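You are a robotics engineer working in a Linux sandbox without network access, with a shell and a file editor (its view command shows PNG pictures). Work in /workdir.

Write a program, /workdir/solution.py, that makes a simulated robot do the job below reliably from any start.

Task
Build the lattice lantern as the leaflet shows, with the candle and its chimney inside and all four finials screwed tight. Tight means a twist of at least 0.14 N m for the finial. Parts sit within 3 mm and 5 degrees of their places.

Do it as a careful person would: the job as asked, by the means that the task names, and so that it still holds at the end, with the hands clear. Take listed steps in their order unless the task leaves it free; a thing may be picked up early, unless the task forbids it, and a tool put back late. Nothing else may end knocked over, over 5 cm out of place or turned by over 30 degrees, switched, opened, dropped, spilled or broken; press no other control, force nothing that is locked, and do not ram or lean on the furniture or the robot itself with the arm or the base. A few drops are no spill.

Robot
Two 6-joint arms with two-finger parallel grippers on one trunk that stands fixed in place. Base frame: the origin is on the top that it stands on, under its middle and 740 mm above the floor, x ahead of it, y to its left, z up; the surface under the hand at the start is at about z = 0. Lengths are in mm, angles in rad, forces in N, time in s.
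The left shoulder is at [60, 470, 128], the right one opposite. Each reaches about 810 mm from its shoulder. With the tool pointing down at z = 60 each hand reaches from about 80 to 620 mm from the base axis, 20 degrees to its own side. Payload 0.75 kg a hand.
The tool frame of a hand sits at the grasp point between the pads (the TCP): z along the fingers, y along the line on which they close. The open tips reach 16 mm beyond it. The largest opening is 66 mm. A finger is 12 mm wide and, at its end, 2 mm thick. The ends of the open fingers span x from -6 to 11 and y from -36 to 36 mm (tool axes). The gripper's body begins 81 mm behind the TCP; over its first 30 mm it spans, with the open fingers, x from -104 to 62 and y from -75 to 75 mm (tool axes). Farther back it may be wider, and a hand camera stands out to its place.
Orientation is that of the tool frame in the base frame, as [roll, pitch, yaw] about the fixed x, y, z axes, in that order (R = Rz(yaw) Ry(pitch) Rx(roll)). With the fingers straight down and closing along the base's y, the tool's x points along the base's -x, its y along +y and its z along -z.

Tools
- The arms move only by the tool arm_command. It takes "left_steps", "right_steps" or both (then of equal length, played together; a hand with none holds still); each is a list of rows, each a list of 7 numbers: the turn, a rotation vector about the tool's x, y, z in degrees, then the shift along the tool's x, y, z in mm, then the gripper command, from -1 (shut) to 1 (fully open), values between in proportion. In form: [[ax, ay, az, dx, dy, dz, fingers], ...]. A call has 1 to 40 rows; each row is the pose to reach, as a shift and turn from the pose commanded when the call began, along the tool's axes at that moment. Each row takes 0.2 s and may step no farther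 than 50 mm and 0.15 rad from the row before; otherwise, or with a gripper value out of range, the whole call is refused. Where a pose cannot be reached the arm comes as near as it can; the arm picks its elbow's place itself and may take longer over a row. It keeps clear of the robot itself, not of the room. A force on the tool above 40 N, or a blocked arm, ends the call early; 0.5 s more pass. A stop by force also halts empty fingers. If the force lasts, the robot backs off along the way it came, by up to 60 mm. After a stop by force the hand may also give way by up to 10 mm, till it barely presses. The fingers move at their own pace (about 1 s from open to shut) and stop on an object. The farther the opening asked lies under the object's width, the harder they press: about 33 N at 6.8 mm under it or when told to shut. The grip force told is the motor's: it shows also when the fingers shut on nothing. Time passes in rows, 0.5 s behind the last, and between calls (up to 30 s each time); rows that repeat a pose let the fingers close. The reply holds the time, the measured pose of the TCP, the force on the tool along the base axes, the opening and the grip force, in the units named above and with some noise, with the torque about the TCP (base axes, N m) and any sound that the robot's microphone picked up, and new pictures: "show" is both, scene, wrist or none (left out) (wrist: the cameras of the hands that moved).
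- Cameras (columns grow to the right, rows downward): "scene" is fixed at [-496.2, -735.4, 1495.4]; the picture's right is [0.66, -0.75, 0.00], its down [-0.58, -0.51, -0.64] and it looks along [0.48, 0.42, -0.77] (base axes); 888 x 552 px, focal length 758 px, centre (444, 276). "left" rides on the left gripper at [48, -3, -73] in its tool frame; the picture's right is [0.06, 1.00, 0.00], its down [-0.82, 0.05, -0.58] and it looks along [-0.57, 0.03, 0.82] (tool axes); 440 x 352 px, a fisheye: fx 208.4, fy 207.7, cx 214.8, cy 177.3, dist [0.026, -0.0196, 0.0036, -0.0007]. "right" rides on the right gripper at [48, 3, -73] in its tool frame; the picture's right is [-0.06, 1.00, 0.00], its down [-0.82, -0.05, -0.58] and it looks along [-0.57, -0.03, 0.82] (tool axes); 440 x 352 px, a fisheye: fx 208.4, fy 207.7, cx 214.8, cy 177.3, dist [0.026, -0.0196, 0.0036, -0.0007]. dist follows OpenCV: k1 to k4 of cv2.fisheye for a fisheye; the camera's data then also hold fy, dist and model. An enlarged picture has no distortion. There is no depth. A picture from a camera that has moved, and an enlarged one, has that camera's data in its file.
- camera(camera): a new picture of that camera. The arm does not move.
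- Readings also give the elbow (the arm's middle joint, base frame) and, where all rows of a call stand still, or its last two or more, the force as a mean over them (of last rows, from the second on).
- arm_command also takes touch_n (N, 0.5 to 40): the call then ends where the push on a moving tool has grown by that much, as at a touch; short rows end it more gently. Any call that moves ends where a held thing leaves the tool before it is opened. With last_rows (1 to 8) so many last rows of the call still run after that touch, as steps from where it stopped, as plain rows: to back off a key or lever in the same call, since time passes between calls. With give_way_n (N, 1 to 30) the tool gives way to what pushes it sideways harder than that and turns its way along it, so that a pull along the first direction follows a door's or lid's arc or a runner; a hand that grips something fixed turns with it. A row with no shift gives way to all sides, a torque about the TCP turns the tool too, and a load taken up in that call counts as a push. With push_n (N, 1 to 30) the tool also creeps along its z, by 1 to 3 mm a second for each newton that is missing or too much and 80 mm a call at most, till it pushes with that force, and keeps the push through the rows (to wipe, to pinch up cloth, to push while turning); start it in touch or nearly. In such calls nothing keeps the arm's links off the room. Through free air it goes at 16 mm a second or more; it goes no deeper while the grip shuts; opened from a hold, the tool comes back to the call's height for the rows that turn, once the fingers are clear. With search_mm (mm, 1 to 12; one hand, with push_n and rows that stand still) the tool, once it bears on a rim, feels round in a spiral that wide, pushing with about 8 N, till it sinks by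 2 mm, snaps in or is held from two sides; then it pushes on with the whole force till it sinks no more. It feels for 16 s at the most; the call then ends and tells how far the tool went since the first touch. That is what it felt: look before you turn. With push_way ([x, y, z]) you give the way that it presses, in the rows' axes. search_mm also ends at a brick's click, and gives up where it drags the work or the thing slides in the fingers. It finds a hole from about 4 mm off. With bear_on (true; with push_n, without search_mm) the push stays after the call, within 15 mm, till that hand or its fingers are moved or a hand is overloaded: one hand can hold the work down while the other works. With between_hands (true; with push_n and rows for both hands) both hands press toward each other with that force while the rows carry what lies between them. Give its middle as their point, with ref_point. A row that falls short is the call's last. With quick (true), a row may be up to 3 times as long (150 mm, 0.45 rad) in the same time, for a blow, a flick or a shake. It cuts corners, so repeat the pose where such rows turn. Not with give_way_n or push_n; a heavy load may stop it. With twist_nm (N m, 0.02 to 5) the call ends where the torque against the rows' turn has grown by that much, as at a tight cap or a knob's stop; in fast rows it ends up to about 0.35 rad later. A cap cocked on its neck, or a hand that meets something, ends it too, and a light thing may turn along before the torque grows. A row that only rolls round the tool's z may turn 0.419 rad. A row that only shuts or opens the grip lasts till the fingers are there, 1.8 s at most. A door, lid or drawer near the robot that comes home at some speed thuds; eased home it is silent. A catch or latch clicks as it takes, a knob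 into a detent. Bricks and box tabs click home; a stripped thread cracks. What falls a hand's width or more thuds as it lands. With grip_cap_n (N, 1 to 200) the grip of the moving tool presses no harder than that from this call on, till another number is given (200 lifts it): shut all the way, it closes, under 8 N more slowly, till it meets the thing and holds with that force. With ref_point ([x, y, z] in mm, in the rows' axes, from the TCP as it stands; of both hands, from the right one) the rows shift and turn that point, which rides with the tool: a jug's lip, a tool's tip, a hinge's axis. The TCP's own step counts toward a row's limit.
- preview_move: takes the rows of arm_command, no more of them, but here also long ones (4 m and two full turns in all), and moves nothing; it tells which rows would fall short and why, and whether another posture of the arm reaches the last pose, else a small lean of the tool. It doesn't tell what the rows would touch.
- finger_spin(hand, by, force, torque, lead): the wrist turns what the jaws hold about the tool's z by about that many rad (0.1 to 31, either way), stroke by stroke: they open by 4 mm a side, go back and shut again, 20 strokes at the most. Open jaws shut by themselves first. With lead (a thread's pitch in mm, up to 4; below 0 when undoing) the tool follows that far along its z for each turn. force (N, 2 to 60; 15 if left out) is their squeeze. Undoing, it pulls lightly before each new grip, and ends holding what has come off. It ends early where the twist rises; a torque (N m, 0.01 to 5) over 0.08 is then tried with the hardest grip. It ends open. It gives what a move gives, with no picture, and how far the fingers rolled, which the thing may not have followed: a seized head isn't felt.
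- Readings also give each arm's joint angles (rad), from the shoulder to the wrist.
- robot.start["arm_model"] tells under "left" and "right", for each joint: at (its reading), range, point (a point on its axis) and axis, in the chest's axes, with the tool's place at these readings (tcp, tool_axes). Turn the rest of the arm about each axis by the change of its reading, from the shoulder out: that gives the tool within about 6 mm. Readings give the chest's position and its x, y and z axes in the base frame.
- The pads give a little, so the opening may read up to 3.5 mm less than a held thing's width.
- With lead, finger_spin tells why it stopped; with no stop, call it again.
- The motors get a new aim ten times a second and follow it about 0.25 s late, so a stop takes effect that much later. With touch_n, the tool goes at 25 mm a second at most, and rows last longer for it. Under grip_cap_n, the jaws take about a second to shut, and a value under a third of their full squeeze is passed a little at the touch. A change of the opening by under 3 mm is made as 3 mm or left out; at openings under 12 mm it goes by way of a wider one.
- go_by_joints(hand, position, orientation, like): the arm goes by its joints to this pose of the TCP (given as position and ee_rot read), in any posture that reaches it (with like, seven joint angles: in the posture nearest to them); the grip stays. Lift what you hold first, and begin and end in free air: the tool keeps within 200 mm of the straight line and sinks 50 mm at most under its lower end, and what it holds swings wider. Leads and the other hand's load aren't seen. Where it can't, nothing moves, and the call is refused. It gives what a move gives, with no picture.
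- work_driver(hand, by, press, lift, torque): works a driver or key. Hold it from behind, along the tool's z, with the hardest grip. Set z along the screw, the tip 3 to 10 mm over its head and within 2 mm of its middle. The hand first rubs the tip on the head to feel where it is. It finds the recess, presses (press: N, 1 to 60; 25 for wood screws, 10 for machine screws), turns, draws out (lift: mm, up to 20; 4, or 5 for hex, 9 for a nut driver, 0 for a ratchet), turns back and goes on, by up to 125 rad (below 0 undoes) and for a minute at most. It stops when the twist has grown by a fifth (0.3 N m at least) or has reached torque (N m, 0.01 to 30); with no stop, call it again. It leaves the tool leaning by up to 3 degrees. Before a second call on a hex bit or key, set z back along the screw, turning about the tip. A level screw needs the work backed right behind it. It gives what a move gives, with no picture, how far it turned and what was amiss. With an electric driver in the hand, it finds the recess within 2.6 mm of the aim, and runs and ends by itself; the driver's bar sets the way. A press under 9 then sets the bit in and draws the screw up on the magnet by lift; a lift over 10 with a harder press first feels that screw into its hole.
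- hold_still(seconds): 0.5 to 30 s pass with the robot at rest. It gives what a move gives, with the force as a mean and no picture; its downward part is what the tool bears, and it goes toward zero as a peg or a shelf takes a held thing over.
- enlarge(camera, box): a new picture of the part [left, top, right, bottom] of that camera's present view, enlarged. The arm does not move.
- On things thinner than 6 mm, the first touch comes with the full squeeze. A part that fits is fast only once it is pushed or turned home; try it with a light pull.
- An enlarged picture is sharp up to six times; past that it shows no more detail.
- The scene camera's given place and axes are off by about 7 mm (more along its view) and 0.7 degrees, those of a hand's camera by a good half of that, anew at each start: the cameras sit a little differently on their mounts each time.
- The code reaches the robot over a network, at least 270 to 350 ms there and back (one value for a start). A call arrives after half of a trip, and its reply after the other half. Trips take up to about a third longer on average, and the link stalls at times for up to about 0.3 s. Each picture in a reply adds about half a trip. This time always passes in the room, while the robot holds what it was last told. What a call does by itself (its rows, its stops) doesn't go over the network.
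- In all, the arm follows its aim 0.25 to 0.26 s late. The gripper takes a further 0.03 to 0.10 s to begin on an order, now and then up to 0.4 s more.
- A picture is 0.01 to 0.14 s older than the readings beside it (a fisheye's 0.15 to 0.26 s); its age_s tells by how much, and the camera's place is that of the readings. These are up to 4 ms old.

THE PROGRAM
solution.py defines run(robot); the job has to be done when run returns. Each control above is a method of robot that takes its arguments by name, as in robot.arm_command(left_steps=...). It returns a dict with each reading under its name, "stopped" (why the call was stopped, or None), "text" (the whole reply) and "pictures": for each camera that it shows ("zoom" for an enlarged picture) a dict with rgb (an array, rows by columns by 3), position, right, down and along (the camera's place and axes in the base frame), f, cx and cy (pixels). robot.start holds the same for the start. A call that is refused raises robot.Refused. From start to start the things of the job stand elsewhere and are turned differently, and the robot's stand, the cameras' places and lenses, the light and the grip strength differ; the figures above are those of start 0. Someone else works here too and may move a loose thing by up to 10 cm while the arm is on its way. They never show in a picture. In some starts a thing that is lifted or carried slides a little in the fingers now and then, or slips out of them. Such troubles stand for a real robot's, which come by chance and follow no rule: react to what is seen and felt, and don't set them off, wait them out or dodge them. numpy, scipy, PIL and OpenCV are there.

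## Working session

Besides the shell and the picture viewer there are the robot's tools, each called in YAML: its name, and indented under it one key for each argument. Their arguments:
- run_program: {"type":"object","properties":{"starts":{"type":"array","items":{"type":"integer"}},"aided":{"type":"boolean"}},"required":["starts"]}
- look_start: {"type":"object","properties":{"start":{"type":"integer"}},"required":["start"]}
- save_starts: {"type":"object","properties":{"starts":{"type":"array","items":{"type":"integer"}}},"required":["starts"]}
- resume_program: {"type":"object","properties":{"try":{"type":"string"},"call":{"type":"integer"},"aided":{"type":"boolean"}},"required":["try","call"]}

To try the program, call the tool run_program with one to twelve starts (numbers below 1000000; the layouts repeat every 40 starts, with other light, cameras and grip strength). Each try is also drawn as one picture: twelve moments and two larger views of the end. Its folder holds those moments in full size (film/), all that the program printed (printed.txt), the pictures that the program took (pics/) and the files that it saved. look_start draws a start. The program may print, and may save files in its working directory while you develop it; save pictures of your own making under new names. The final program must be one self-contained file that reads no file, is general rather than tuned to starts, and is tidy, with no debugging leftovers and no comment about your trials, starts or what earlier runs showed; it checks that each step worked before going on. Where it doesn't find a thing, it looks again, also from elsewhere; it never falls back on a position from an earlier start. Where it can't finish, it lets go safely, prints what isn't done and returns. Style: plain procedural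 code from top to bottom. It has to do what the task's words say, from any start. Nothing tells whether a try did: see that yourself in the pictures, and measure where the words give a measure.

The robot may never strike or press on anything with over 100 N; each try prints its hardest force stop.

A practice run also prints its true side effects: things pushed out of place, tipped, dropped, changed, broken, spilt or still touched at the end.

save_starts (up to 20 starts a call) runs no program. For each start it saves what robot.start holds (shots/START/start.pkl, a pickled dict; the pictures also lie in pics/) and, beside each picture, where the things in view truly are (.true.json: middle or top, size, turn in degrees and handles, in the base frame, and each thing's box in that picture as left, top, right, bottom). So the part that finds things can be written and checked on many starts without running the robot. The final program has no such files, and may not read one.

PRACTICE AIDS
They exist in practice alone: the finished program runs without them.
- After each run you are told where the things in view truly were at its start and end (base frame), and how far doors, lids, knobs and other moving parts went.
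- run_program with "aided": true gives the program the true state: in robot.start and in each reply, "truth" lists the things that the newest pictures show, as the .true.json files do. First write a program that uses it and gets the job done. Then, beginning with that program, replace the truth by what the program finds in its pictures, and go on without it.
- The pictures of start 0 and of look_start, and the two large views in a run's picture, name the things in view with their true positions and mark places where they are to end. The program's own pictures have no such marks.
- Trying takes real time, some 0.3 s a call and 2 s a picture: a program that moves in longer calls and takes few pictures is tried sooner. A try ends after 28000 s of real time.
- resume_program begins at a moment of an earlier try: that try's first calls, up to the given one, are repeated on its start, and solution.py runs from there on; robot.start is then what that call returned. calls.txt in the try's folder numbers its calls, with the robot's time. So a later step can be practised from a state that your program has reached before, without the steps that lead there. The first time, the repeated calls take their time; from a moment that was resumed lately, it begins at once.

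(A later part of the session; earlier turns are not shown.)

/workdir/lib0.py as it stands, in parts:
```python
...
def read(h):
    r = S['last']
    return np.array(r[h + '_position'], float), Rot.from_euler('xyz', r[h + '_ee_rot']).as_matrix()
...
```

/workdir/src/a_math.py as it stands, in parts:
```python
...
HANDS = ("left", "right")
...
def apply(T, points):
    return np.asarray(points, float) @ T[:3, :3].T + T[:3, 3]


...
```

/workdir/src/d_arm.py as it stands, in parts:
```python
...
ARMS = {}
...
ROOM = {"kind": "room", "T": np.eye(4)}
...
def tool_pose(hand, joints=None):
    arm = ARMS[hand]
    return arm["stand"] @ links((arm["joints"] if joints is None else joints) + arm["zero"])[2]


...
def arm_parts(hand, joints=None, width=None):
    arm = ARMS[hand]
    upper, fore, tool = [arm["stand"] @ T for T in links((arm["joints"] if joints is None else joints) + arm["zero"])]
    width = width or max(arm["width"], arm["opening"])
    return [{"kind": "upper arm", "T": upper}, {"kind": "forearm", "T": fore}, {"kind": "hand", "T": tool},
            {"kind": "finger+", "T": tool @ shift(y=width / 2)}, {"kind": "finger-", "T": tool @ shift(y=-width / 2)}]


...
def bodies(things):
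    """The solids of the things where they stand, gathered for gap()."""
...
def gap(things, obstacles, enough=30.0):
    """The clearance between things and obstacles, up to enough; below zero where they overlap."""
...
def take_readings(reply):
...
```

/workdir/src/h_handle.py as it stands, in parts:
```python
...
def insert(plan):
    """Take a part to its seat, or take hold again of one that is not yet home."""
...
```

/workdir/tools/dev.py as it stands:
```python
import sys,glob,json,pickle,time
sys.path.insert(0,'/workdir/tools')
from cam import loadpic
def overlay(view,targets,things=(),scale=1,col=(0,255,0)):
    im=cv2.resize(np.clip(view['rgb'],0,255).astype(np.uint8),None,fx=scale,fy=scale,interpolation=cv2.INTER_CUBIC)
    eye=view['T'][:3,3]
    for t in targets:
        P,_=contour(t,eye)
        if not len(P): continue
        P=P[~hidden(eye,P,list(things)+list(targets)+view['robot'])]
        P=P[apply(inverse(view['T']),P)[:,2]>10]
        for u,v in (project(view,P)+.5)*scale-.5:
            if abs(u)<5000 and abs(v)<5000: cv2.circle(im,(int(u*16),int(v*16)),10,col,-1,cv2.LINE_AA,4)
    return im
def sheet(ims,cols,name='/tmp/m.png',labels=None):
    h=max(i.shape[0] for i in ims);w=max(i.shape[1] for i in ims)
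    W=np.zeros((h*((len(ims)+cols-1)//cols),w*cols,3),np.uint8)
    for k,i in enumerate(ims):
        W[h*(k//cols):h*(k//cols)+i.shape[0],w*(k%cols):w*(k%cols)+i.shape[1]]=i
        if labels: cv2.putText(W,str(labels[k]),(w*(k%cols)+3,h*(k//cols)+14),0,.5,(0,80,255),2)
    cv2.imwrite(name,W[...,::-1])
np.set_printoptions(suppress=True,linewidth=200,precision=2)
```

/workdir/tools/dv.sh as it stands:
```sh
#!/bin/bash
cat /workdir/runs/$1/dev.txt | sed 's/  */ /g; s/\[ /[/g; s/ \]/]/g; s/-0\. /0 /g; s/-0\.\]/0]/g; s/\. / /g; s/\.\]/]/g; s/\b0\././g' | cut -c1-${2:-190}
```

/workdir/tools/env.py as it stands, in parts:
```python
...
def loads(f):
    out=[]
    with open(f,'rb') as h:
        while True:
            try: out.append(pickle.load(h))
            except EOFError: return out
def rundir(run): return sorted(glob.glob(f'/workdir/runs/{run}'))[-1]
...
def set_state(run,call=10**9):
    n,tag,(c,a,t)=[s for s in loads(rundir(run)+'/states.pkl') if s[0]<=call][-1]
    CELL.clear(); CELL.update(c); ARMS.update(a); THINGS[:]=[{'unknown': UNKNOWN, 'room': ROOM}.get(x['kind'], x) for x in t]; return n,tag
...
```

```bash
cd /workdir && tools/dv.sh 025_start9 150 | sed 's/np.float64//g' | awk '$1>=157 && $1<=191' | grep -v servo; python3 - <<'E'
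exec(open('/workdir/tools/env.py').read())
R=loads(rundir('025_start9')+'/reads.pkl')
print([(r['call'],r['right_width']) for r in R if 162<r['call']<190])
print([r['text'][-300:] for r in R if r['call']==170])
E
python3 - <<'E'
import sys; sys.path.insert(0,'/workdir/tools')
import cv2,numpy as np
ims=[cv2.resize(cv2.imread('/workdir/shots/%d/pics/000_scene.png'%s)[130:400,330:740],None,fx=1.1,fy=1.1) for s in (8,0,1,2,3,4,5,6,7)]
cv2.imwrite('/tmp/m.png',np.vstack([np.hstack(ims[i:i+3]) for i in (0,3,6)]))
E
```

```text
157 fit cup .63 base .70 | l155 .62/673 r156 .69/653 s157 .69/740 | [1 .4 -1.7 0 0 0] [.6 .3 0 0 0 .1]
157 fit cup .63 base .70 | l155 .62/673 r156 .69/652 s157 .69/742 | [0 -.3 .1 -.2 .2 0] [0 0 0 0 0 0]
157 RESULT cup [.12 -.44 .32 -.02 -.05 -.08] [(.63), (.63)]
157 CHECKPOINT seat0 cpu 231
157 PLAN candle right tilt -10 drop 0 merit -6 [251 -236 12] lean 0 seat
161 fit candle .71 | r160 .71/107 s161 .00/0 | [-.3 -.4 -.5 .1 -.4 0] [0 0 .3 0 0 0]
162 move_ -> [-.7 .2 -1 -.4 .5 .3] z 79.1 lead [1 5 -2 -2 1 -4] Fz 4
163 move_ -> [0 -.5 -.3 -.4 .3 -.3] z 61.4 lead [1 3 -2 -1 2 -2] Fz 5
164 fingers right (0, 15) 30.9 12.4 
165 move_ -> [-.9 -.3 -1.5 -.2 .3 -.1] z 57.6 lead [0 -29 -15 4 3 -4] Fz -8
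170 fit candle .58 base .69 | r168 .67/747 l169 .63/928 s170 .69/722 | [0 -.4 1.8 .4 -.1 0] [0 0 0 0 0 .1]
171 move_ -> [.2 .9 2 .3 -.2 -.1] z 51.0 lead [-2 -8 5 3 -11 -1] Fz 5
174 fit candle .55 base .71 | r172 .62/487 l173 .64/678 s174 .70/661 | [-.1 -.1 .5 0 .1 0] [0 -.2 0 0 0 0]
184 sway -> [-.4 -.1 -2.1 -.2 .4 -.1] z 42.1 lead [3 6 0 1 2 0] Fz 7
185 sway -> [-.1 .2 -1.3 0 0 .1] z 41.3 lead [2 6 -2 3 0 -2] Fz 6
186 move_ -> [-.3 -.9 -1.9 -.4 .2 0] z 38.9 lead [2 9 -1 2 2 -3] Fz 15
187 fingers right (40,) 39.9 .1 
188 move_ -> [.3 -.3 -1.6 -.5 .1 .1] z 170.9 lead [1 -37 -23 -1 11 3] Fz -8
191 fit candle .18 base .67 | l189 .47/726 r190 .48/592 s191 .60/700 | [2 -1.6 -2.4 .5 -.6 0] [0 .3 0 0 0 0]
191 fit candle .19 base .67 | l189 .47/727 r190 .48/591 s191 .60/703 | [1.8 -2 -1.4 .4 -.6 0] [-.1 .1 0 0 0 0]
191 RESULT candle [-1.45 -2.52 -.44 -.79 -.76 -.1] [(.18), (.19)]
[(163, 46.0), (164, 30.9), (165, 30.9), (166, 30.9), (167, 30.9), (171, 30.9), (175, 30.9), (176, 30.9), (177, 30.9), (178, 30.9), (179, 30.9), (180, 30.9), (181, 30.9), (182, 30.9), (183, 30.9), (184, 30.9), (185, 30.9), (186, 31.1), (187, 39.9), (188, 39.9)]
[]
```

View /tmp/m.png

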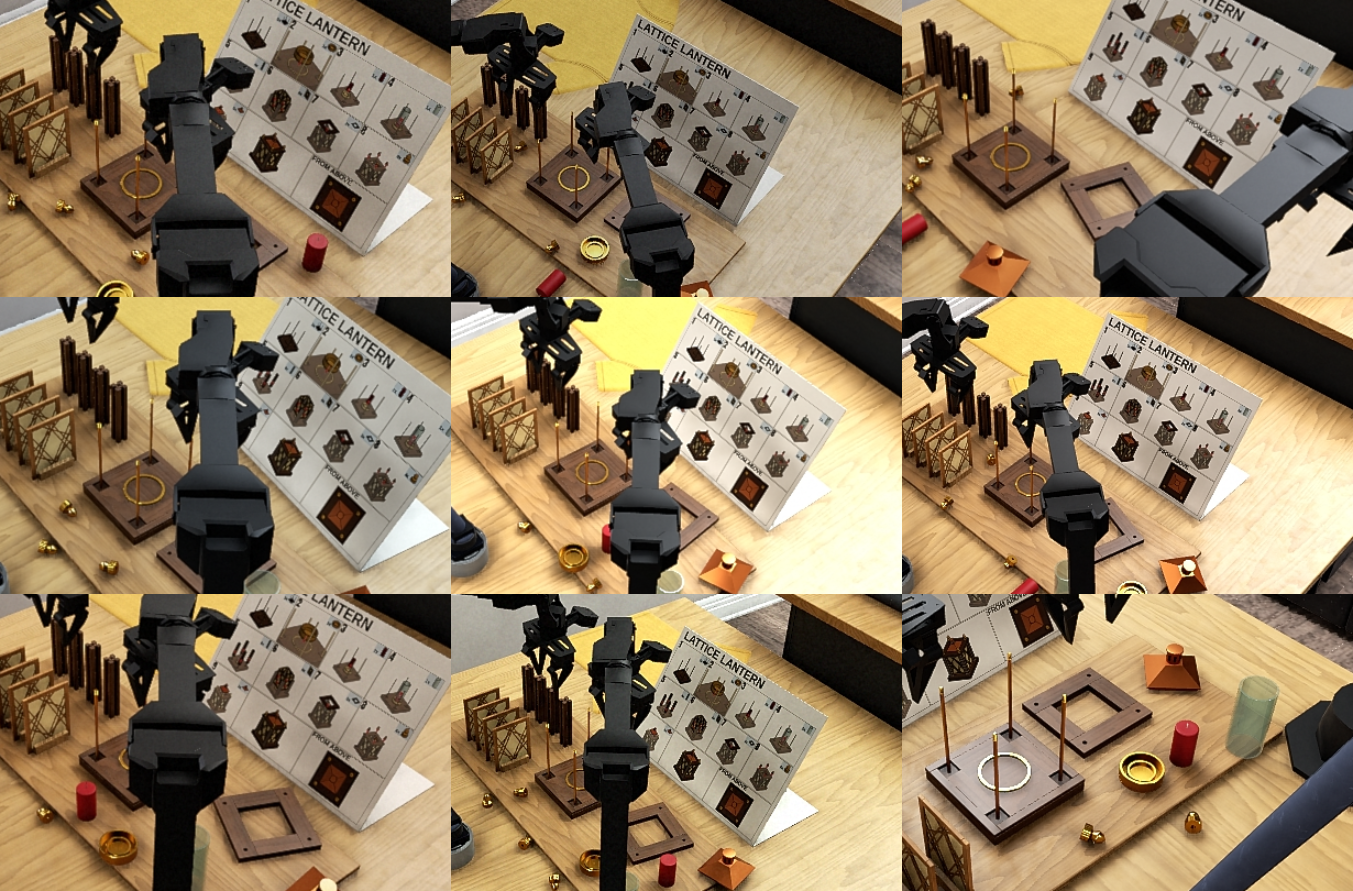

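```bash
cd /workdir && tools/dv.sh 025_start9 150 | sed 's/np.float64//g' | awk '$1>=174 && $1<=184' | grep servo; python3 - <<'E'
exec(open('/workdir/tools/env.py').read())
R=loads(rundir('025_start9')+'/reads.pkl')
print([(r['call'],r['right_ft_force']) for r in R if 170<r['call']<190])
E
for s in 0 1 3 5 14 20; do echo "== $s"; tools/dv.sh 025_start$s 150 | awk '/PLAN candle.*seat/{p=1} /seat1 /{p=0} p' | grep -E "servo|sway|move_" | tail -12 | sed 's/lead \[[^]]*\]//; s/ -> / /' | awk '{$1=""; printf "%s;",$0}' | sed 's/servo //g'; echo; done
```

```text
175 servo [.2 .5 .2] z 48.8
176 servo [-1 -.2 1.4] z 47.6
177 servo [.3 .5 3.2] z 45.8
178 servo [.4 1.5 1.4] z 47.6
179 servo [.4 1.1 .3] z 48.7
180 servo [-1 -1.6 -3] z 49.0
181 servo [-1.4 -2.2 -1.7] z 46.7
182 servo [-1.2 -1.9 -3.8] z 46.5
183 servo [-.9 -1.1 -3.4] z 45.9
[(171, [1.4, 3.5, 5.5]), (175, [-0.2, -1.6, 4.0]), (176, [2.0, 3.2, 4.9]), (177, [4.8, 6.3, 4.6]), (178, [-7.5, -14.9, -4.5]), (179, [-6.2, -11.0, -2.6]), (180, [0.2, 0.6, 2.0]), (181, [7.8, 14.3, 12.9]), (182, [8.0, 13.0, 12.4]), (183, [3.0, 6.7, 12.3]), (184, [-2.6, -7.1, 7.1]), (185, [-6.4, -12.3, 6.5]), (186, [5.6, 8.4, 15.9]), (187, [2.3, 3.2, 6.5]), (188, [-1.3, -1.5, -8.8])]
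== 0
 move_ [-.1 .2 0 -.1 -.2 .3] z 59.8 Fz -8; move_ [1.3 -.6 1.9 .3 -.3 -.3] z 51.1 Fz 4; [.9 -.1 1.5] z 47.5; [.6 -.5 1.4] z 47.6; [.6 -.4 1.5] z 47.5; [.2 0 .9] z 48.1; [-.1 -.3 -.7] z 46.7; [0 0 -.4] z 44.4; [-.1 .5 .4] z 41.6; [-.1 1.1 0] z 38.0; move_ [.1 .5 0 0 .1 0] z 37.0 Fz 5; move_ [-.1 -.6 -.4 0 -.3 .3] z 174.2 Fz -8;
== 1
 move_ [1 .4 2.9 .1 -.4 0] z 50.1 Fz 2; [1.1 -.1 .1] z 48.9; [1.3 1.4 4.2] z 44.8; [.8 -1.1 1.4] z 47.6; [.3 -1.4 .6] z 48.4; [-.2 -.4 .1] z 48.9; [-.1 -.2 -1.3] z 47.3; [.3 -.3 -.5] z 44.5; [.2 -.4 1.3] z 40.7; [-.1 .5 1.2] z 36.8; move_ [-.6 .5 .2 .1 0 -.1] z 36.8 Fz 5; move_ [.9 .3 .9 -.2 -.5 .1] z 175.2 Fz -7;
== 3
 move_ [1.2 -.2 2.1 0 0 -.1] z 50.9 Fz 4; [1.2 .7 -.2] z 49.2; [1.2 1.1 2.5] z 46.5; [.4 1 2.5] z 46.5; [-1 -1.9 -.8] z 49.8; [-1.5 -1.3 -.3] z 49.3; [.3 1.1 0] z 46.0; [.1 1.1 .3] z 43.7; [-.3 .9 -.4] z 42.4; [-.1 1.3 -.2] z 38.7; move_ [-.1 .1 -1.7 -.1 .2 -.1] z 38.7 Fz 0; move_ [1.4 -.2 0 -.5 .1 -.3] z 177.2 Fz -7;
== 5
 move_ [-.6 .9 -.3 -.1 -.1 -.2] z 53.3 Fz 1; [-1.8 .6 -1.4] z 50.4; [-1.5 .3 .9] z 48.1; [-1.2 -.1 .8] z 48.2; [-.9 .8 -.3] z 49.3; [.3 .3 .1] z 48.9; [-.5 1.6 -2.6] z 48.6; [-.9 .9 -1.3] z 45.9; [-.3 .6 -1.4] z 43.4; [.8 0 1.4] z 38.1; move_ [.6 -.1 -.1 .1 -.3 -.1] z 37.1 Fz 7; move_ [-1.2 -.6 -1.5 .4 .2 -.3] z 174.0 Fz -9;
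== 14
 move_ [.2 -.1 -1.4 -.2 .3 -.1] z 64.1 Fz 6; move_ [0 -.8 -1.6 -.3 .2 .1] z 59.3 Fz -8; move_ [2.4 -.1 2.4 .1 -.3 -.4] z 50.6 Fz 5; [1.7 .5 2.6] z 46.4; [.2 .6 2.4] z 46.6; [-.4 .2 1] z 48.0; [-.7 .8 -.6] z 46.6; [-1.2 -.9 -1.5] z 45.5; [.3 .3 1.4] z 40.6; [.1 -.2 -.6] z 38.6; move_ [-.1 -.4 -1.5 0 .2 -.2] z 38.5 Fz 2; move_ [-1.1 .5 -5 -.4 .5 .1] z 179.1 Fz -8;
== 20
 move_ [-1.7 .5 1.9 .3 .1 .3] z 51.1 Fz 5; [-1 .5 1.9] z 47.1; [2.1 1 4.2] z 44.8; [1.6 .5 2.3] z 46.7; [.7 -.3 -.2] z 49.2; [-.6 .1 -.9] z 49.9; [-1.2 -.6 -2.5] z 48.5; [-.3 -.5 -1.3] z 45.8; [-.3 -.6 -2.5] z 44.5; [.2 .1 -.2] z 40.7; move_ [.2 .6 .5 0 -.2 0] z 36.5 Fz 8; move_ [-.7 .1 -1.6 0 .2 -.2] z 176.1 Fz -7;
```

View /workdir/runs/025_start9/film.png

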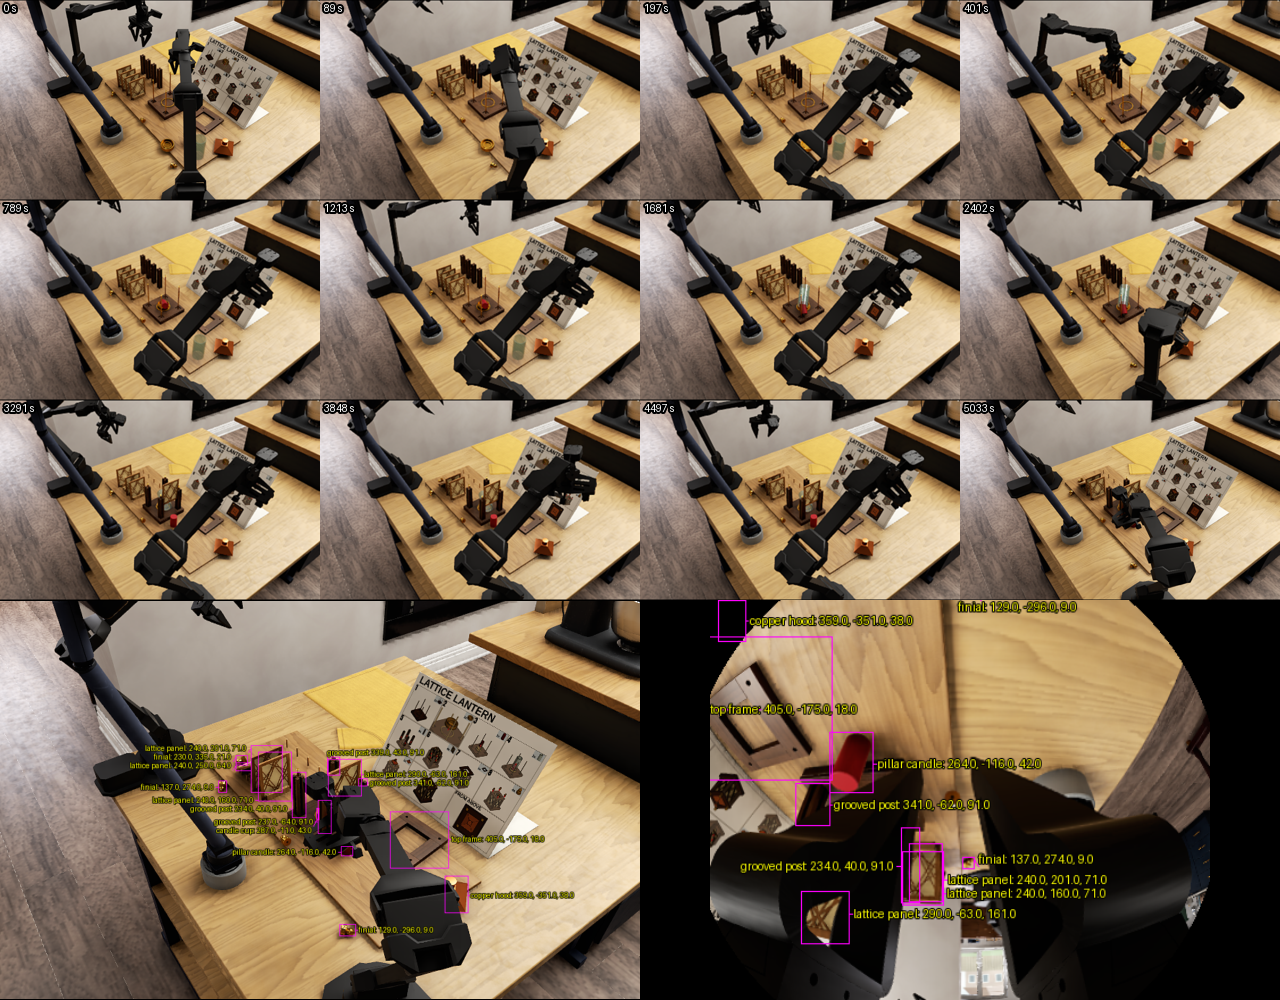

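```bash
cd /workdir && cat > tools/ev.sh <<'E'
#!/bin/bash
# tools/ev.sh RUN FROM TO [pattern]
/workdir/tools/dv.sh $1 ${W:-140} | sed 's/np.float64//g; s/lead \[[^]]*\]//; s/\(\.[0-9][0-9]\)[0-9]\+/\1/g' | awk -v a=$2 -v b=$3 '$1>=a && $1<=b' | grep -E "${4:-SURVEY|ID|WICK|PLAN|PLACE|RESULT|SETBACK|BASE|FAILED}" | uniq -f1
E
chmod +x tools/ev.sh; echo == 5; tools/ev.sh 025_start5 80 150; tools/ev.sh 025_start5 652 1500; echo == 14;  tools/ev.sh 025_start14 84 186; tools/ev.sh 025_start14 918 1040; echo == 20; tools/ev.sh 025_start20 80 212 "ID (pan|fin)|SURVEY|PLAN|PLACE|BASE"; tools/ev.sh 025_start20 590 620 "PLAN|fit|fingers|PLACE"
```

```text
== 5
81 SURVEY [50 -550 570 420]
81 ID frame [449 -263 19] lean 0 sc .30 .33 s .71 -> .71
81 ID hood [398 -424 37] lean 15 sc .17 .23 s .71 -> .71
81 ID post [429 114 75] lean 0 sc .33 .34 s .65 -> .65
81 ID post [429 279 74] lean 0 sc .33 .36 s .64 -> .64
81 ID post [429 169 75] lean 0 sc .32 .35 s .62 -> .62
81 ID post [429 224 75] lean 0 sc .27 .28 s .64 -> .64
81 ID cup [231 -163 20] lean 0 sc .34 .37 s .68 -> .68
81 ID candle [239 -70 41] lean 0 sc .73 .80 s .72 -> .72
81 ID panel [289 113 71] lean 0 sc .25 .29 s .51 -> .51
83 ID panel [288 248 71] lean 0 sc .20 .28 s .49 -> .50
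83 ID panel [289 158 71] lean 0 sc .18 .23 s .55 -> .55
83 ID panel [289 203 71] lean 0 sc .16 .24 s .61 -> .61
83 ID chimney [270 -279 63] lean 0 sc .25 .27 s .51 -> .51
86 ID finial [209 -436 16] lean 1 sc .62 .64 s .59 -> .56
88 ID finial [193 -274 11] lean 137 sc .53 .59 s .46 -> .58
91 ID finial [235 328 21] lean 103 sc .44 .52 s .42 -> .55
94 ID finial [186 -22 9] lean 101 sc .44 .50 s .46 -> .52
94 PLAN candle right tilt 10 drop 0 merit -1 [239 -71 11] lean 0 [114 -65 0]
110 PLACE candle [-.57 .03 -.03] .07 .72
123 BASE [321.68 14.8] -.62
136 BASE [297.2 -.72] -4.12
149 BASE [282.9 6.04] .34
149 PLAN cup right tilt -10 drop 0 merit -12 [231 -163 11] lean 0 seat
652 RESULT frame [-.58 -.56 .05 .06 -.16 .13] [(.65), (.65)]
652 PLAN finial left tilt 60 drop 0 merit -4 [230 314 24] lean 103 [434 373 4]
674 PLACE finial [6.29 -4.31 -3] .35 .54
674 PLAN finial left tilt 0 drop 0 merit -20 [438 370 0] lean 0 seat
683 SETBACK stopped in row 6 (left hand): the held thing left the tool; the commanded pose is now the measured one
688 PLACE finial [2.59 -.89 -35.88] .28 .54
688 PLAN finial left tilt 0 drop 0 merit -20 [439 370 0] lean 0 seat
842 RESULT finial [.47 -.29 -.01 -.13 .14 -.13] [(.57), (.56)]
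842 PLAN finial right tilt 100 drop 0 merit -12 [203 -276 22] lean 137 [388 -223 25]
864 PLACE finial [.81 -2.5 -1.89] 101.32 .54
864 PLAN finial right tilt 60 drop 0 merit -14 [389 -226 24] lean 101 [115 -74 4]
882 PLACE finial [1.34 -7.05 -2.93] .87 .54
882 PLAN finial left tilt 0 drop 0 merit -18 [115 -74 0] lean 0 seat
976 RESULT finial [.44 .36 -.14 .26 -.53 .22] [(.55), (.56)]
976 PLAN finial right tilt 0 drop 0 merit -15 [209 -437 1] lean 1 seat
1037 SETBACK the fingers missed the finial
1043 RESULT finial [0 .68 2.95 .37 .01 -.77] [(.1), (.09)]
1055 SURVEY [95 -165 355 95]
1095 SURVEY [50 -550 570 420]
1135 SETBACK no hand can take the part as it lies
1175 SURVEY [50 -550 570 420]
1175 SETBACK no hand can take the part as it lies
1215 SURVEY [50 -550 570 420]
1215 SETBACK no hand can take the part as it lies
1255 SURVEY [50 -550 570 420]
1255 SETBACK no hand can take the part as it lies
1295 SURVEY [50 -550 570 420]
1295 SETBACK no hand can take the part as it lies
1335 SURVEY [50 -550 570 420]
1335 SETBACK no hand can take the part as it lies
1375 SURVEY [50 -550 570 420]
1375 SETBACK no hand can take the part as it lies
1375 FAILED 14 finial
1415 SURVEY [50 -550 570 420]
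1415 SETBACK no hand can take the part as it lies
1455 SURVEY [50 -550 570 420]
1455 SETBACK no hand can take the part as it lies
1495 SURVEY [50 -550 570 420]
1495 SETBACK no hand can take the part as it lies
== 14
84 ID chimney [228 -398 64] lean 0 sc .27 .34 s .43 -> .47
87 ID finial [192 74 10] lean 101 sc .53 .56 s .49 -> .53
90 ID finial [286 -257 22] lean 102 sc .51 .46 s .50 -> .55
93 ID finial [243 26 22] lean 101 sc .50 .57 s .48 -> .52
97 ID finial [218 -81 21] lean 101 sc .45 .50 s .47 -> .51
97 PLAN finial left tilt 100 drop 0 merit -12 [234 14 25] lean 101 [132 63 13]
118 PLACE finial [.12 -.42 -2.51] 101.59 .57
118 PLAN finial right tilt 60 drop 0 merit -4 [230 -88 24] lean 101 [132 -116 4]
137 PLACE finial [3.1 9.01 -2.71] 1.79 .56
154 BASE [318.69 21.29] 3.90
171 BASE [295.55 4.49] .06
185 BASE [287.36 -1.21] -.70
185 PLAN cup right tilt 10 drop 0 merit -12 [266 -190 11] lean 0 seat
918 RESULT finial [.42 .59 -.33 .02 -.64 -.35] [(.56), (.56)]
918 PLAN finial right tilt 60 drop 0 merit -8 [291 -244 25] lean 102 [361 -220 16]
932 SETBACK stopped in row 6 (right hand): the held thing left the tool; the commanded pose is now the measured one
937 PLACE finial [2.95 4.92 -27.07] 100.69 .52
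937 PLAN finial right tilt 60 drop 0 merit -10 [292 -243 24] lean 100 [450 -469 4]
955 PLACE finial [7.33 1.11 -.86] .65 .51
955 PLAN finial right tilt 0 drop 0 merit -15 [452 -469 1] lean 0 seat
1040 RESULT finial [.57 -.22 -.24 .16 -.44 .39] [(.52), (.52)]
1040 SETBACK no hand can take the part as it lies
1040 FAILED 15 finial
1040 PLAN hood right tilt 20 drop 0 merit -1 [443 -357 14] lean 0 seat
== 20
81 SURVEY [50 -550 570 420]
83 ID panel [235 205 71] lean 0 sc .26 .30 s .61 -> .61
83 ID panel [235 160 70] lean 0 sc .22 .31 s .63 -> .63
85 ID panel [219 385 69] lean 15 sc .21 .30 s .48 -> .46
87 ID panel [274 384 59] lean 1 sc .20 .17 s .46 -> .45
93 ID finial [208 85 21] lean 101 sc .54 .59 s .57 -> .60
96 ID finial [145 137 13] lean 145 sc .46 .59 s .60 -> .62
99 ID finial [142 -31 16] lean 66 sc .43 .57 s .30 -> .54
102 ID finial [122 261 9] lean 101 sc .43 .53 s .53 -> .56
142 SURVEY [50 -550 570 420]
142 PLAN candle right tilt 20 drop 0 merit -1 [239 -97 12] lean 0 [106 -197 0]
164 PLACE candle [-.5 -.21 -.79] .37 .80
164 PLAN finial right tilt 70 drop 0 merit -23 [222 81 24] lean 101 [364 -469 13]
185 PLACE finial [-.54 -6.8 -3.81] 102.54 .62
197 BASE [297.83 -5.03] -4.27
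212 BASE [281.87 -.83] -.36
212 PLAN cup right tilt -10 drop 0 merit -12 [160 -111 12] lean 0 seat
590 fit panel .64 base .56 | l588 .69/548 r589 .58/760 s590 .60/1806 | [-.5 -.7 -2.1 .1 -.2 -.1] [-.3 -.1 0 0 0 -.1]
590 fit panel .63 base .56 | l588 .69/533 r589 .57/789 s590 .60/1840 | [-1 -.9 .1 .4 -.4 -.1] [0 .1 0 0 0 0]
590 PLAN panel left tilt 20 drop 0 merit -14 [273 386 0] lean 1 seat
595 fit panel .37 | l594 .37/141 s595 .00/0 | [0 -2.9 0 -.6 0 -.3] [0 .1 0 0 0 0]
602 fingers left (0, 33) .0 25.5 
602 SETBACK the fingers missed the panel
603 fingers left (13,) 13.0 .1 
606 PLACE panel [12.01 3.95 19.44] 10.80 .50
606 PLAN panel left tilt 20 drop 0 merit -7 [275 387 21] lean 10 seat
610 fit panel .56 | l609 .56/197 s610 .00/0 | [.1 .3 0 -.7 .3 .7] [0 0 0 0 0 0]
615 fingers left (0, 33) .0 26.2 
615 SETBACK the fingers missed the panel
616 fingers left (13,) 13.0 .1 
619 PLACE panel [14.38 .73 -7.5] .64 .56
619 PLAN panel left tilt 20 drop 0 merit -8 [301 387 12] lean 0 seat
```

```bash
cd /workdir && W=125 tools/ev.sh 025_start5 977 1037 . | awk '/servo/{printf "%s %s %s %s;",$3,$4,$5,$7; next} {print}'; echo == 0;  W=125 tools/ev.sh 025_start0 825 866 . | awk '/servo/{printf "%s %s %s %s;",$3,$4,$5,$7; next} {print}'; python3 - <<'E'
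exec(open('/workdir/tools/env.py').read())
R=loads(rundir('025_start5')+'/reads.pkl'); print([(r['call'],r['right_width']) for r in R if 985<r['call']<1032])
R=loads(rundir('025_start0')+'/reads.pkl'); print([(r['call'],r['left_width']) for r in R if 846<r['call']<864])
E
```

```text
981 fit finial .54 | r980 .54/111 s981 .53/109 | [.5 .2 0 .4 -.2 0] [0 .2 .1 0 0 0]
982 move_ -> [.9 -1.8 3.6 .2 -.6 -.6] z 24.3  Fz 7
[.9 -2 1.7] 24.2;[1.6 -1.6 1.6] 24.2;[1.9 -1.5 1.6] 24.3;986 move_ -> [2.1 -2.1 3.2 .2 -.5 -.9] z 7.6  Fz 7
[2.4 -2 2.7] 7.1;[1.5 -2.1 2.5] 7.3;[.6 -2.3 1.5] 8.3;990 fingers right (0, 25) 19.6 22.7 
991 move_ -> [.4 -1.2 3.3 .2 -.6 -.4] z 42.5  Fz -9
997 fit finial .57 base .55 | r995 .52/360 l996 .54/384 s997 .67/624 | [-1.4 1.6 .1 -1.7 .9 .1] [.3 .1 0 0 0 .1]
998 move_ -> [-.3 -2.5 3 0 -.9 -.2] z 178.0  Fz 6
1001 fit finial .58 base .57 | r999 .53/386 l1000 .55/369 s1001 .67/620 | [-.2 0 .2 -.1 0 0] [.1 .1 0 0 0 -.1]
[-.1 -1.4 .2] 176.8;[0 -.6 .6] 176.4;[.3 -.2 .6] 176.4;[.3 -.2 -2.4] 176.4;[-.1 -1.2 -3.6] 176.0;[0 -1.2 -2.6] 174.6;[-.1 -1.7 -4] 174.6;1009 sway -> [-.2 -1.8 -6.6 -1.1 0 .3] z 174.6  Fz 6
1010 sway -> [-.2 -2 -6.4 -1.2 .1 -.1] z 174.4  Fz 9
1011 move_ -> [-.8 -3.4 6.2 .3 -.5 -.3] z 181.8  Fz -7
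1012 move_ -> [.6 -2 3.3 .3 -.6 0] z 177.7  Fz 5
1015 fit finial .56 base .56 | r1013 .54/388 l1014 .53/363 s1015 .67/619 | [-.1 .2 .2 -.4 .1 0] [0 -.1 0 0 0 0]
[.7 -1.9 .3] 176.7;[.7 -1.5 .8] 176.2;[.9 0 .8] 176.2;[1.4 .4 .7] 176.3;[1.4 .3 .7] 176.3;[.9 -1.1 -2.2] 176.2;[.2 -2.4 -3.1] 175.3;[.3 -2.4 -2.9] 174.2;[.3 -2.3 -4.1] 174.3;1025 sway -> [.2 -1 -6.5 -1.1 0 .2] z 174.5  Fz -7
1026 sway -> [0 -1 -1.7 -.2 -.3 0] z 169.7  Fz 10
1028 twist end .05 j 2.74 lead .01 19.6 
1029 fingers right (34,) 33.3 .0 
1032 fit finial .07 base .06 | r1031 .04/627 s1032 .20/643 | [0 0 -1.4 0 0 0] [-1.6 .7 0 0 0 -.5]
1032 H 0 2.6 yaw -1.9 [279.28 14.82]
[-5.3 -2.4 4.6] 168.9;[-4.8 -2 4.6] 168.9;[-3.7 -1.1 2.5] 171.0;[-3.5 -.5 .3] 173.2;1037 fingers right (0, 25) .0 .0 
1037 SETBACK the fingers missed the finial
== 0
[.7 0 1.2] 21.4;826 fingers left (0, 25) 19.5 22.0 
827 move_ -> [-.3 -.1 .5 .1 0 -.4] z 68.3  Fz -10
829 move_ -> [-2.6 -.8 1.4 0 .6 .1] z 36.9  Fz 4
[-2.2 -.9 -.4] 36.7;[-1.1 -.5 -.3] 36.6;[-.8 -.5 -.2] 36.5;833 move_ -> [2.3 -.3 -17.6 .7 -.6 .3] z 33.9  Fz 31
[2.2 -.6 -17.6] 42.6;835 fingers left (29,) 29.7 .0 
836 move_ -> [-1.2 1.2 .1 .2 .6 0] z 70.0  Fz -5
838 PLACE finial [13.34 -.76 -20.92] .93 .45
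838 PLAN finial left tilt 0 drop 0 merit -15 [438 339 12] lean 0 seat
841 fit finial .51 | l840 .55/112 s841 .42/61 | [.7 .3 0 -.1 .1 0] [-.3 0 -.2 0 0 0]
842 move_ -> [.3 .3 .9 .3 .2 .2] z 37.9  Fz 6
843 move_ -> [.3 -.9 1.1 .1 .2 -.3] z 20.7  Fz 5
[1.6 -1.2 2.4] 18.3;[-.1 .1 1] 19.7;846 fingers left (0, 25) 23.4 22.1 
847 move_ -> [-1.5 -1.9 -.5 .2 .3 -.2] z 57.2  Fz -8
852 fit finial .12 base .58 | l850 .59/381 r851 .55/299 s852 .58/263 | [2 -3.5 -2.9 .4 -.2 0] [.8 -.2 0 0 0 -.1]
853 move_ -> [.8 .5 .4 0 -.2 -.1] z 180.6  Fz 4
856 fit finial .08 base .57 | l854 .57/376 r855 .53/296 s856 .59/268 | [-.3 .3 -.3 0 0 0] [-.2 -.1 0 0 0 0]
[-.2 -.2 -1.8] 178.8;[-.5 .3 -1.4] 176.2;[-.6 .9 -.7] 173.0;[0 -.4 1.1] 168.9;862 twist end .02 j 2.74 lead .00 .3 
863 fingers left (34,) 34.5 .0 
866 fit finial .04 base .46 | l865 .34/494 s866 .62/1173 | [0 0 -.2 0 0 0] [-.3 -.3 0 0 0 -.2]
866 H 0 3.8 yaw -3.2 [279.42 7.24]
[(986, 34.8), (987, 34.8), (988, 34.8), (989, 34.8), (990, 19.6), (991, 19.6), (992, 19.6), (993, 19.6), (994, 19.6), (998, 19.6), (1002, 19.6), (1003, 19.6), (1004, 19.6), (1005, 19.6), (1006, 19.6), (1007, 19.6), (1008, 19.6), (1009, 19.6), (1010, 19.6), (1011, 19.6), (1012, 19.6), (1016, 19.6), (1017, 19.6), (1018, 19.6), (1019, 19.6), (1020, 19.6), (1021, 19.6), (1022, 19.6), (1023, 19.6), (1024, 19.6), (1025, 19.6), (1026, 19.6), (1027, 19.6), (1028, 19.6), (1029, 33.3), (1030, 34.0)]
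[(847, 0.3), (848, 0.3), (849, 0.3), (853, 0.3), (857, 0.3), (858, 0.3), (859, 0.3), (860, 0.3), (861, 0.3), (862, 0.3), (863, 34.5)]
```

```bash
cd /workdir && cat > /tmp/t.py <<'E'
exec(open('/workdir/tools/env.py').read())
def show(run,h,a,b,ref):
    set_state(run,a); R=loads(rundir(run)+'/reads.pkl')
    for r in R:
        if a<=r['call']<=b:
            for x in HANDS: ARMS[x]['held']=None
            take_readings(r); T=tool_pose(h); print(r['call'],(apply(T,(0,0,16))-ref).round(1),'j6 %.1f w %.0f'%(ARMS[h]['joints'][5],ARMS[h]['width']),np.round(r[h+'_ft_force']).astype(int),end=' | ')
    print()
show('025_start5','right',1022,1036,(231,-46,165))
show('025_start0','right',1078,1110,(221,-45,165))
show('025_start0','left',972,1004,(230,62,165))
E
python3 /tmp/t.py | sed 's/  */ /g'; python3 - <<'E'
import cv2
im=cv2.imread('/workdir/runs/025_start5/film.png'); a=cv2.resize(im[200:600],None,fx=1,fy=1)
b=cv2.imread('/workdir/runs/025_start14/film.png')[600:1000]
import numpy as np
cv2.imwrite('/tmp/m.png',np.vstack([im[400:1000],b]))
E
```

```text
1022 [-3.7 12.7 12.1] j6 -0.1 w 20 [ 6 18 5] | 1023 [-3.7 12.7 11. ] j6 -0.1 w 20 [ 7 19 7] | 1024 [-3.7 12.6 11.1] j6 -0.1 w 20 [ 5 18 9] | 1025 [-3.7 11.3 11.3] j6 -0.1 w 20 [ -4 -12 -7] | 1026 [-3.4 11.3 6.5] j6 -0.1 w 20 [-2 -4 10] | 1027 [-3.4 11.4 6.5] j6 -0.1 w 20 [-2 -5 11] | 1028 [-3.6 10.4 5.3] j6 2.7 w 20 [ -4 -11 9] | 1029 [-1.1 11.7 -0.2] j6 2.8 w 33 [ 3 3 12] | 1030 [ 0.5 13. 0.2] j6 -2.8 w 34 [ 1 -5 2] | 1033 [-0.2 13.1 -0.1] j6 -2.8 w 34 [ -2 -12 -1] | 1034 [-0.7 12.6 -0.1] j6 -2.8 w 34 [ -4 -14 -6] | 1035 [-1.8 11.6 2. ] j6 -2.8 w 34 [ -4 -13 -9] | 1036 [-2. 11.1 4.2] j6 -2.8 w 34 [ -4 -15 -6] | 
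1078 [0.1 1.1 8.3] j6 -0.0 w 20 [-4 -9 -8] | 1079 [0.1 1. 8.3] j6 -0.0 w 20 [-1 -4 -2] | 1080 [0.1 1.1 8.3] j6 -0.0 w 20 [-2 -5 -2] | 1081 [0.3 1. 8. ] j6 2.7 w 20 [-1 -4 -4] | 1082 [0.3 1. 8. ] j6 2.7 w 34 [-3 -9 -6] | 1083 [0.5 0.3 7.6] j6 -2.8 w 34 [0 0 0] | 1086 [0.6 0.5 5.3] j6 -2.8 w 34 [3 8 5] | 1087 [1.1 0.5 5. ] j6 -2.8 w 20 [1 2 2] | 1088 [-0.5 0.9 4.2] j6 2.7 w 20 [-1 -2 0] | 1089 [-0.4 0.8 4.2] j6 2.7 w 34 [-2 -4 -4] | 1090 [1.1 0.3 4.3] j6 -2.8 w 34 [1 0 0] | 1093 [1.1 0.3 4.3] j6 -2.8 w 34 [1 2 2] | 1094 [-1.1 0.1 4.6] j6 -2.8 w 34 [-3 -5 -3] | 1095 [-0.7 -0. 4.6] j6 -2.8 w 34 [ 0 -1 0] | 1096 [-0.7 -0. 4.6] j6 -2.8 w 34 [ -5 -11 -6] | 1097 [-0. -0.2 4.4] j6 -2.8 w 20 [-1 -2 0] | 1098 [-0.6 0.7 3.8] j6 2.7 w 20 [-2 -4 0] | 1099 [-0.8 0.2 3.9] j6 2.8 w 34 [ -4 -12 -7] | 1100 [ 0.4 -0.1 4. ] j6 -2.8 w 34 [ -4 -10 -5] | 1103 [ 0.4 -0.1 4. ] j6 -2.8 w 34 [ -3 -10 -5] | 1104 [0.4 0.1 4.6] j6 -2.8 w 34 [ -4 -13 -7] | 1105 [0.3 0.3 5.1] j6 -2.8 w 34 [ -4 -13 -6] | 1106 [-0. 0.6 5.1] j6 -2.8 w 20 [-3 -8 0] | 1107 [-0.8 1.1 4.6] j6 2.7 w 20 [0 1 0] | 1108 [-0.8 1. 4.6] j6 2.8 w 34 [-1 -1 -2] | 1109 [-0.3 0.7 4.6] j6 -2.8 w 34 [-3 -8 -4] | 
972 [0.3 0.8 7.4] j6 -0.0 w 20 [ 1 -4 13] | 973 [0.6 0.6 7.4] j6 -0.0 w 20 [-1 -3 12] | 974 [ 1.3 -0.1 7.4] j6 2.7 w 20 [ 0 -4 11] | 975 [ 1.3 -0.6 4.4] j6 2.7 w 34 [-4 6 0] | 976 [ 2.3 -0.6 3.4] j6 -2.8 w 34 [-3 3 0] | 979 [ 1.9 -0.1 3.5] j6 -2.8 w 34 [-3 8 -2] | 980 [2.1 0.3 3.6] j6 -2.8 w 34 [-4 9 -3] | 981 [0.7 0.5 4.1] j6 -2.8 w 34 [-6 14 -6] | 982 [0.7 0.3 4.1] j6 -2.8 w 20 [-1 4 1] | 983 [0.6 0.1 3.7] j6 2.7 w 20 [ 2 -1 2] | 984 [ 0.7 -0.5 3.6] j6 2.7 w 34 [ 2 -5 4] | 985 [-1.5 -0.5 3.9] j6 -2.8 w 34 [-3 8 0] | 988 [ 0.4 -0.6 4.4] j6 -2.8 w 34 [-4 7 -3] | 989 [ 1.4 -0.4 4.3] j6 -2.8 w 34 [-1 1 1] | 990 [1. 0.1 4.4] j6 -2.8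 w 34 [-6 12 -6] | 991 [0.8 0.1 4.4] j6 -2.8 w 20 [-3 4 1] | 992 [0.8 0. 4. ] j6 2.7 w 20 [-7 12 -1] | 993 [0.9 0.1 4. ] j6 2.8 w 34 [-5 8 -4] | 994 [ 1.4 -0.1 4.8] j6 -2.8 w 34 [-3 8 -2] | 997 [ 1.1 -0.7 4.9] j6 -2.8 w 34 [-4 11 -4] | 998 [ 0.6 -0.9 4.9] j6 -2.8 w 34 [-2 2 0] | 999 [ 0.6 -0.9 4.9] j6 -2.8 w 34 [ 0 -1 4] | 1000 [ 0.8 -0.8 4.9] j6 -2.8 w 34 [-2 2 2] | 1001 [ 0.9 -0.8 4.8] j6 -2.8 w 20 [-1 3 1] | 1002 [0.9 0.7 4.2] j6 2.7 w 20 [-5 10 0] | 1003 [0.3 0.6 4.1] j6 2.7 w 34 [-5 11 -4] | 1004 [0.2 0.9 2.5] j6 -2.8 w 34 [-3 5 -3] | 
```

View /tmp/m.png

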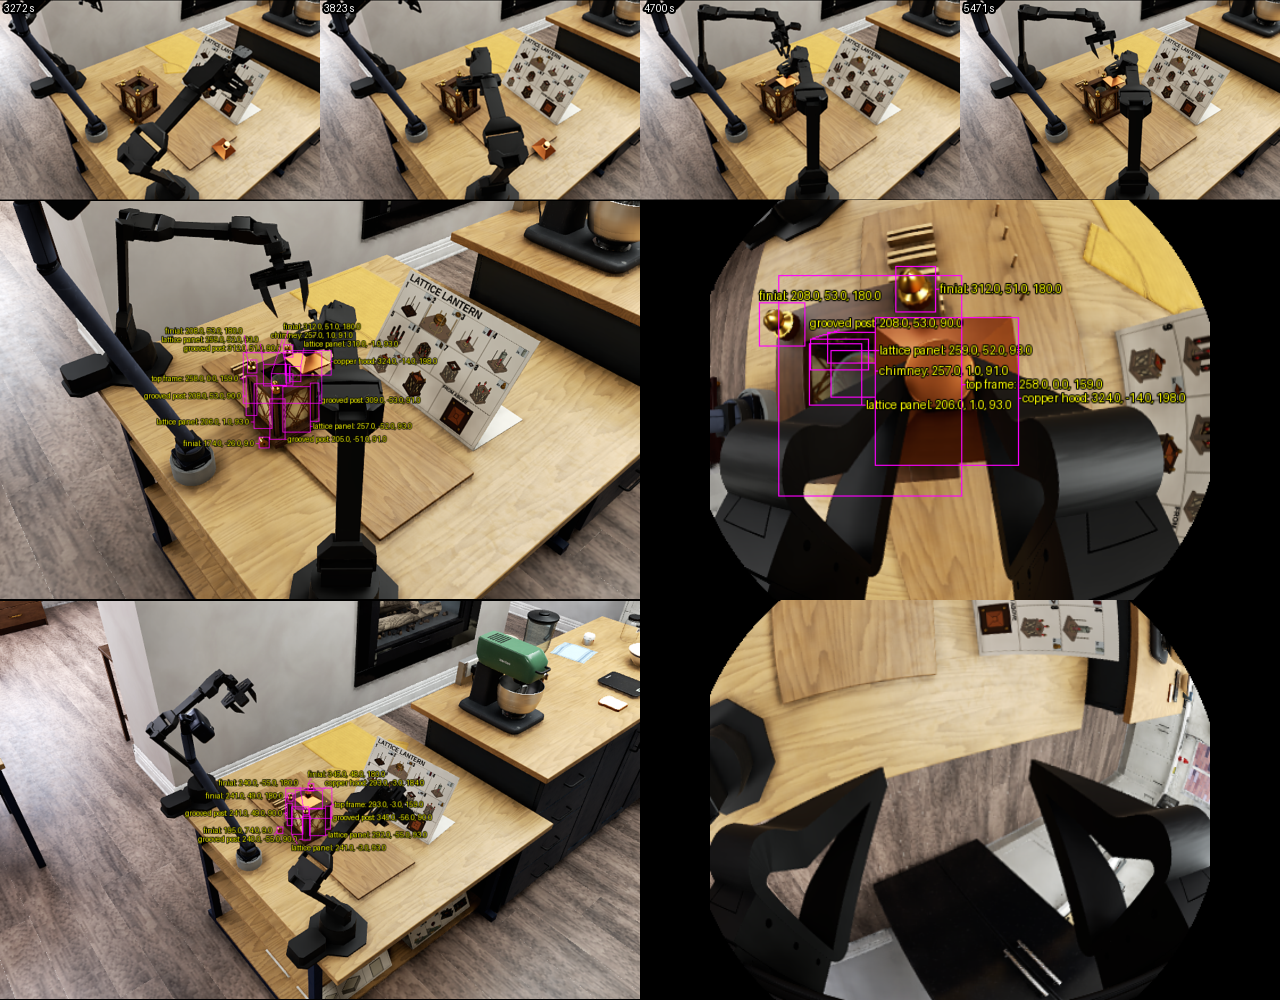

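```bash
cd /workdir && for s in 8 14 3 0 20 1 9 5; do echo "$s $(stat -c %y runs/025_start$s/dev.txt | cut -c12-19) surveys $(stat -c %y runs/025_start$s/surveys.pkl | cut -c12-19) pics $(grep -c enlarge runs/025_start$s/calls.txt) lastsurvey $(grep SURVEY runs/025_start$s/dev.txt | tail -1 | cut -d' ' -f1)"; done; sed -n '1696p;2433p' runs/025_start5/calls.txt; sed -n '1696,2433p' runs/025_start5/calls.txt | grep -c enlarge; tools/ev.sh 025_start1 229 246 .; python3 - <<'E'
exec(open('/workdir/tools/env.py').read())
set_state('025_start1',229)
for r in loads(rundir('025_start1')+'/reads.pkl'):
    if r['call'] in (231,232,237,238,244):
        take_readings(r); P=arm_parts('right'); print(r['call'],ARMS['right']['joints'].round(2),tool_pose('right')[:3,3].round(),tool_pose('right')[:3,2].round(2),'gap room %.0f upper %.0f'%(gap(P[2:],bodies([ROOM]),99),gap(P[2:],bodies(P[:1]),99)),[(k,v) for k,v in r.items() if 'reach' in k])
E
```

```text
8 16:37:08 surveys 16:36:56 pics 94 lastsurvey 172
14 18:03:01 surveys 16:18:02 pics 302 lastsurvey 81
3 18:14:33 surveys 16:38:37 pics 345 lastsurvey 171
0 18:18:03 surveys 17:49:01 pics 384 lastsurvey 929
20 18:20:11 surveys 17:25:10 pics 405 lastsurvey 731
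1 18:39:09 surveys 16:40:00 pics 404 lastsurvey 195
9 18:50:03 surveys 18:47:54 pics 916 lastsurvey 1862
5 19:44:04 surveys 18:40:35 pics 819 lastsurvey 1695
1696 4099.1 s arm_command
2433 5470.6 s arm_command
150
229 fit candle .67 base .69 | l227 .67/716 r228 .66/511 s229 .79/113 | [.5 -.5 -3.2 .1 0 0] [-.1 .1 0 0 0 0]
229 fit candle .67 base .69 | l227 .67/716 r228 .66/511 s229 .79/112 | [-.1 -.1 0 .2 0 0] [0 0 0 0 0 0]
229 RESULT candle [-.45 .47 -1.2 -.08 .04 0] [(.67), (.67)]
229 CHECKPOINT seat1 cpu 252
229 PLAN chimney right tilt 30 drop 0 merit -12 [197 -401 26] lean 89 seat
232 STOPPED stopped in row 36 (right hand): the arm was blocked (arm near the robot's body); the commanded pose is now the measured one
232 SETBACK stopped in row 36 (right hand): the arm was blocked (arm near the robot's body); the commanded pose is now the measured one
234 fingers right (66.0,) 65.6 .0 
235 move_ -> [-1 1.7 -.4 .4 .2 .2] z 122.8  Fz -8
237 PLACE chimney [3.29 .83 -1.4] 90.44 .47
237 PLAN chimney right tilt 30 drop 0 merit -14 [201 -401 25] lean 90 seat
238 SETBACK the right arm fell short
240 fingers right (66.0,) 65.6 .0 
241 move_ -> [-.4 1.1 0 .7 .1 0] z 140.5  Fz -9
243 PLACE chimney [.88 -.24 1.11] 89.89 .53
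243 PLAN chimney right tilt 30 drop 0 merit -12 [201 -401 26] lean 89 seat
244 SETBACK the right arm fell short
246 fingers right (66.0,) 65.6 .0 
231 [ 1.52  0.47  1.43 -1.28  1.42 -1.29] [268.   3. 206.] [ 0.94  0.01 -0.33] gap room 28 upper 99 []
232 [-0.64 -0.03  2.32  0.24  1.57 -2.53] [ 207. -520.   85.] [-0.36  0.58 -0.73] gap room 51 upper 75 []
238 [-0.86 -0.05  2.4   0.41  1.66 -2.67] [ 197. -509.  101.] [-0.14  0.79 -0.6 ] gap room 45 upper 60 [('right hand out of reach, approached as far as the arm can', "row 5 (row 5: the arm would meet the robot's body; short by 7.0 mm and 0.087 rad)")]
244 [-0.96 -0.06  2.45  0.49  1.66 -2.73] [ 197. -503.  104.] [-0.01  0.85 -0.53] gap room 39 upper 58 [('right hand out of reach, approached as far as the arm can', "row 4 (row 4: the arm would meet the robot's body; short by 10.0 mm and 0.035 rad)")]
```

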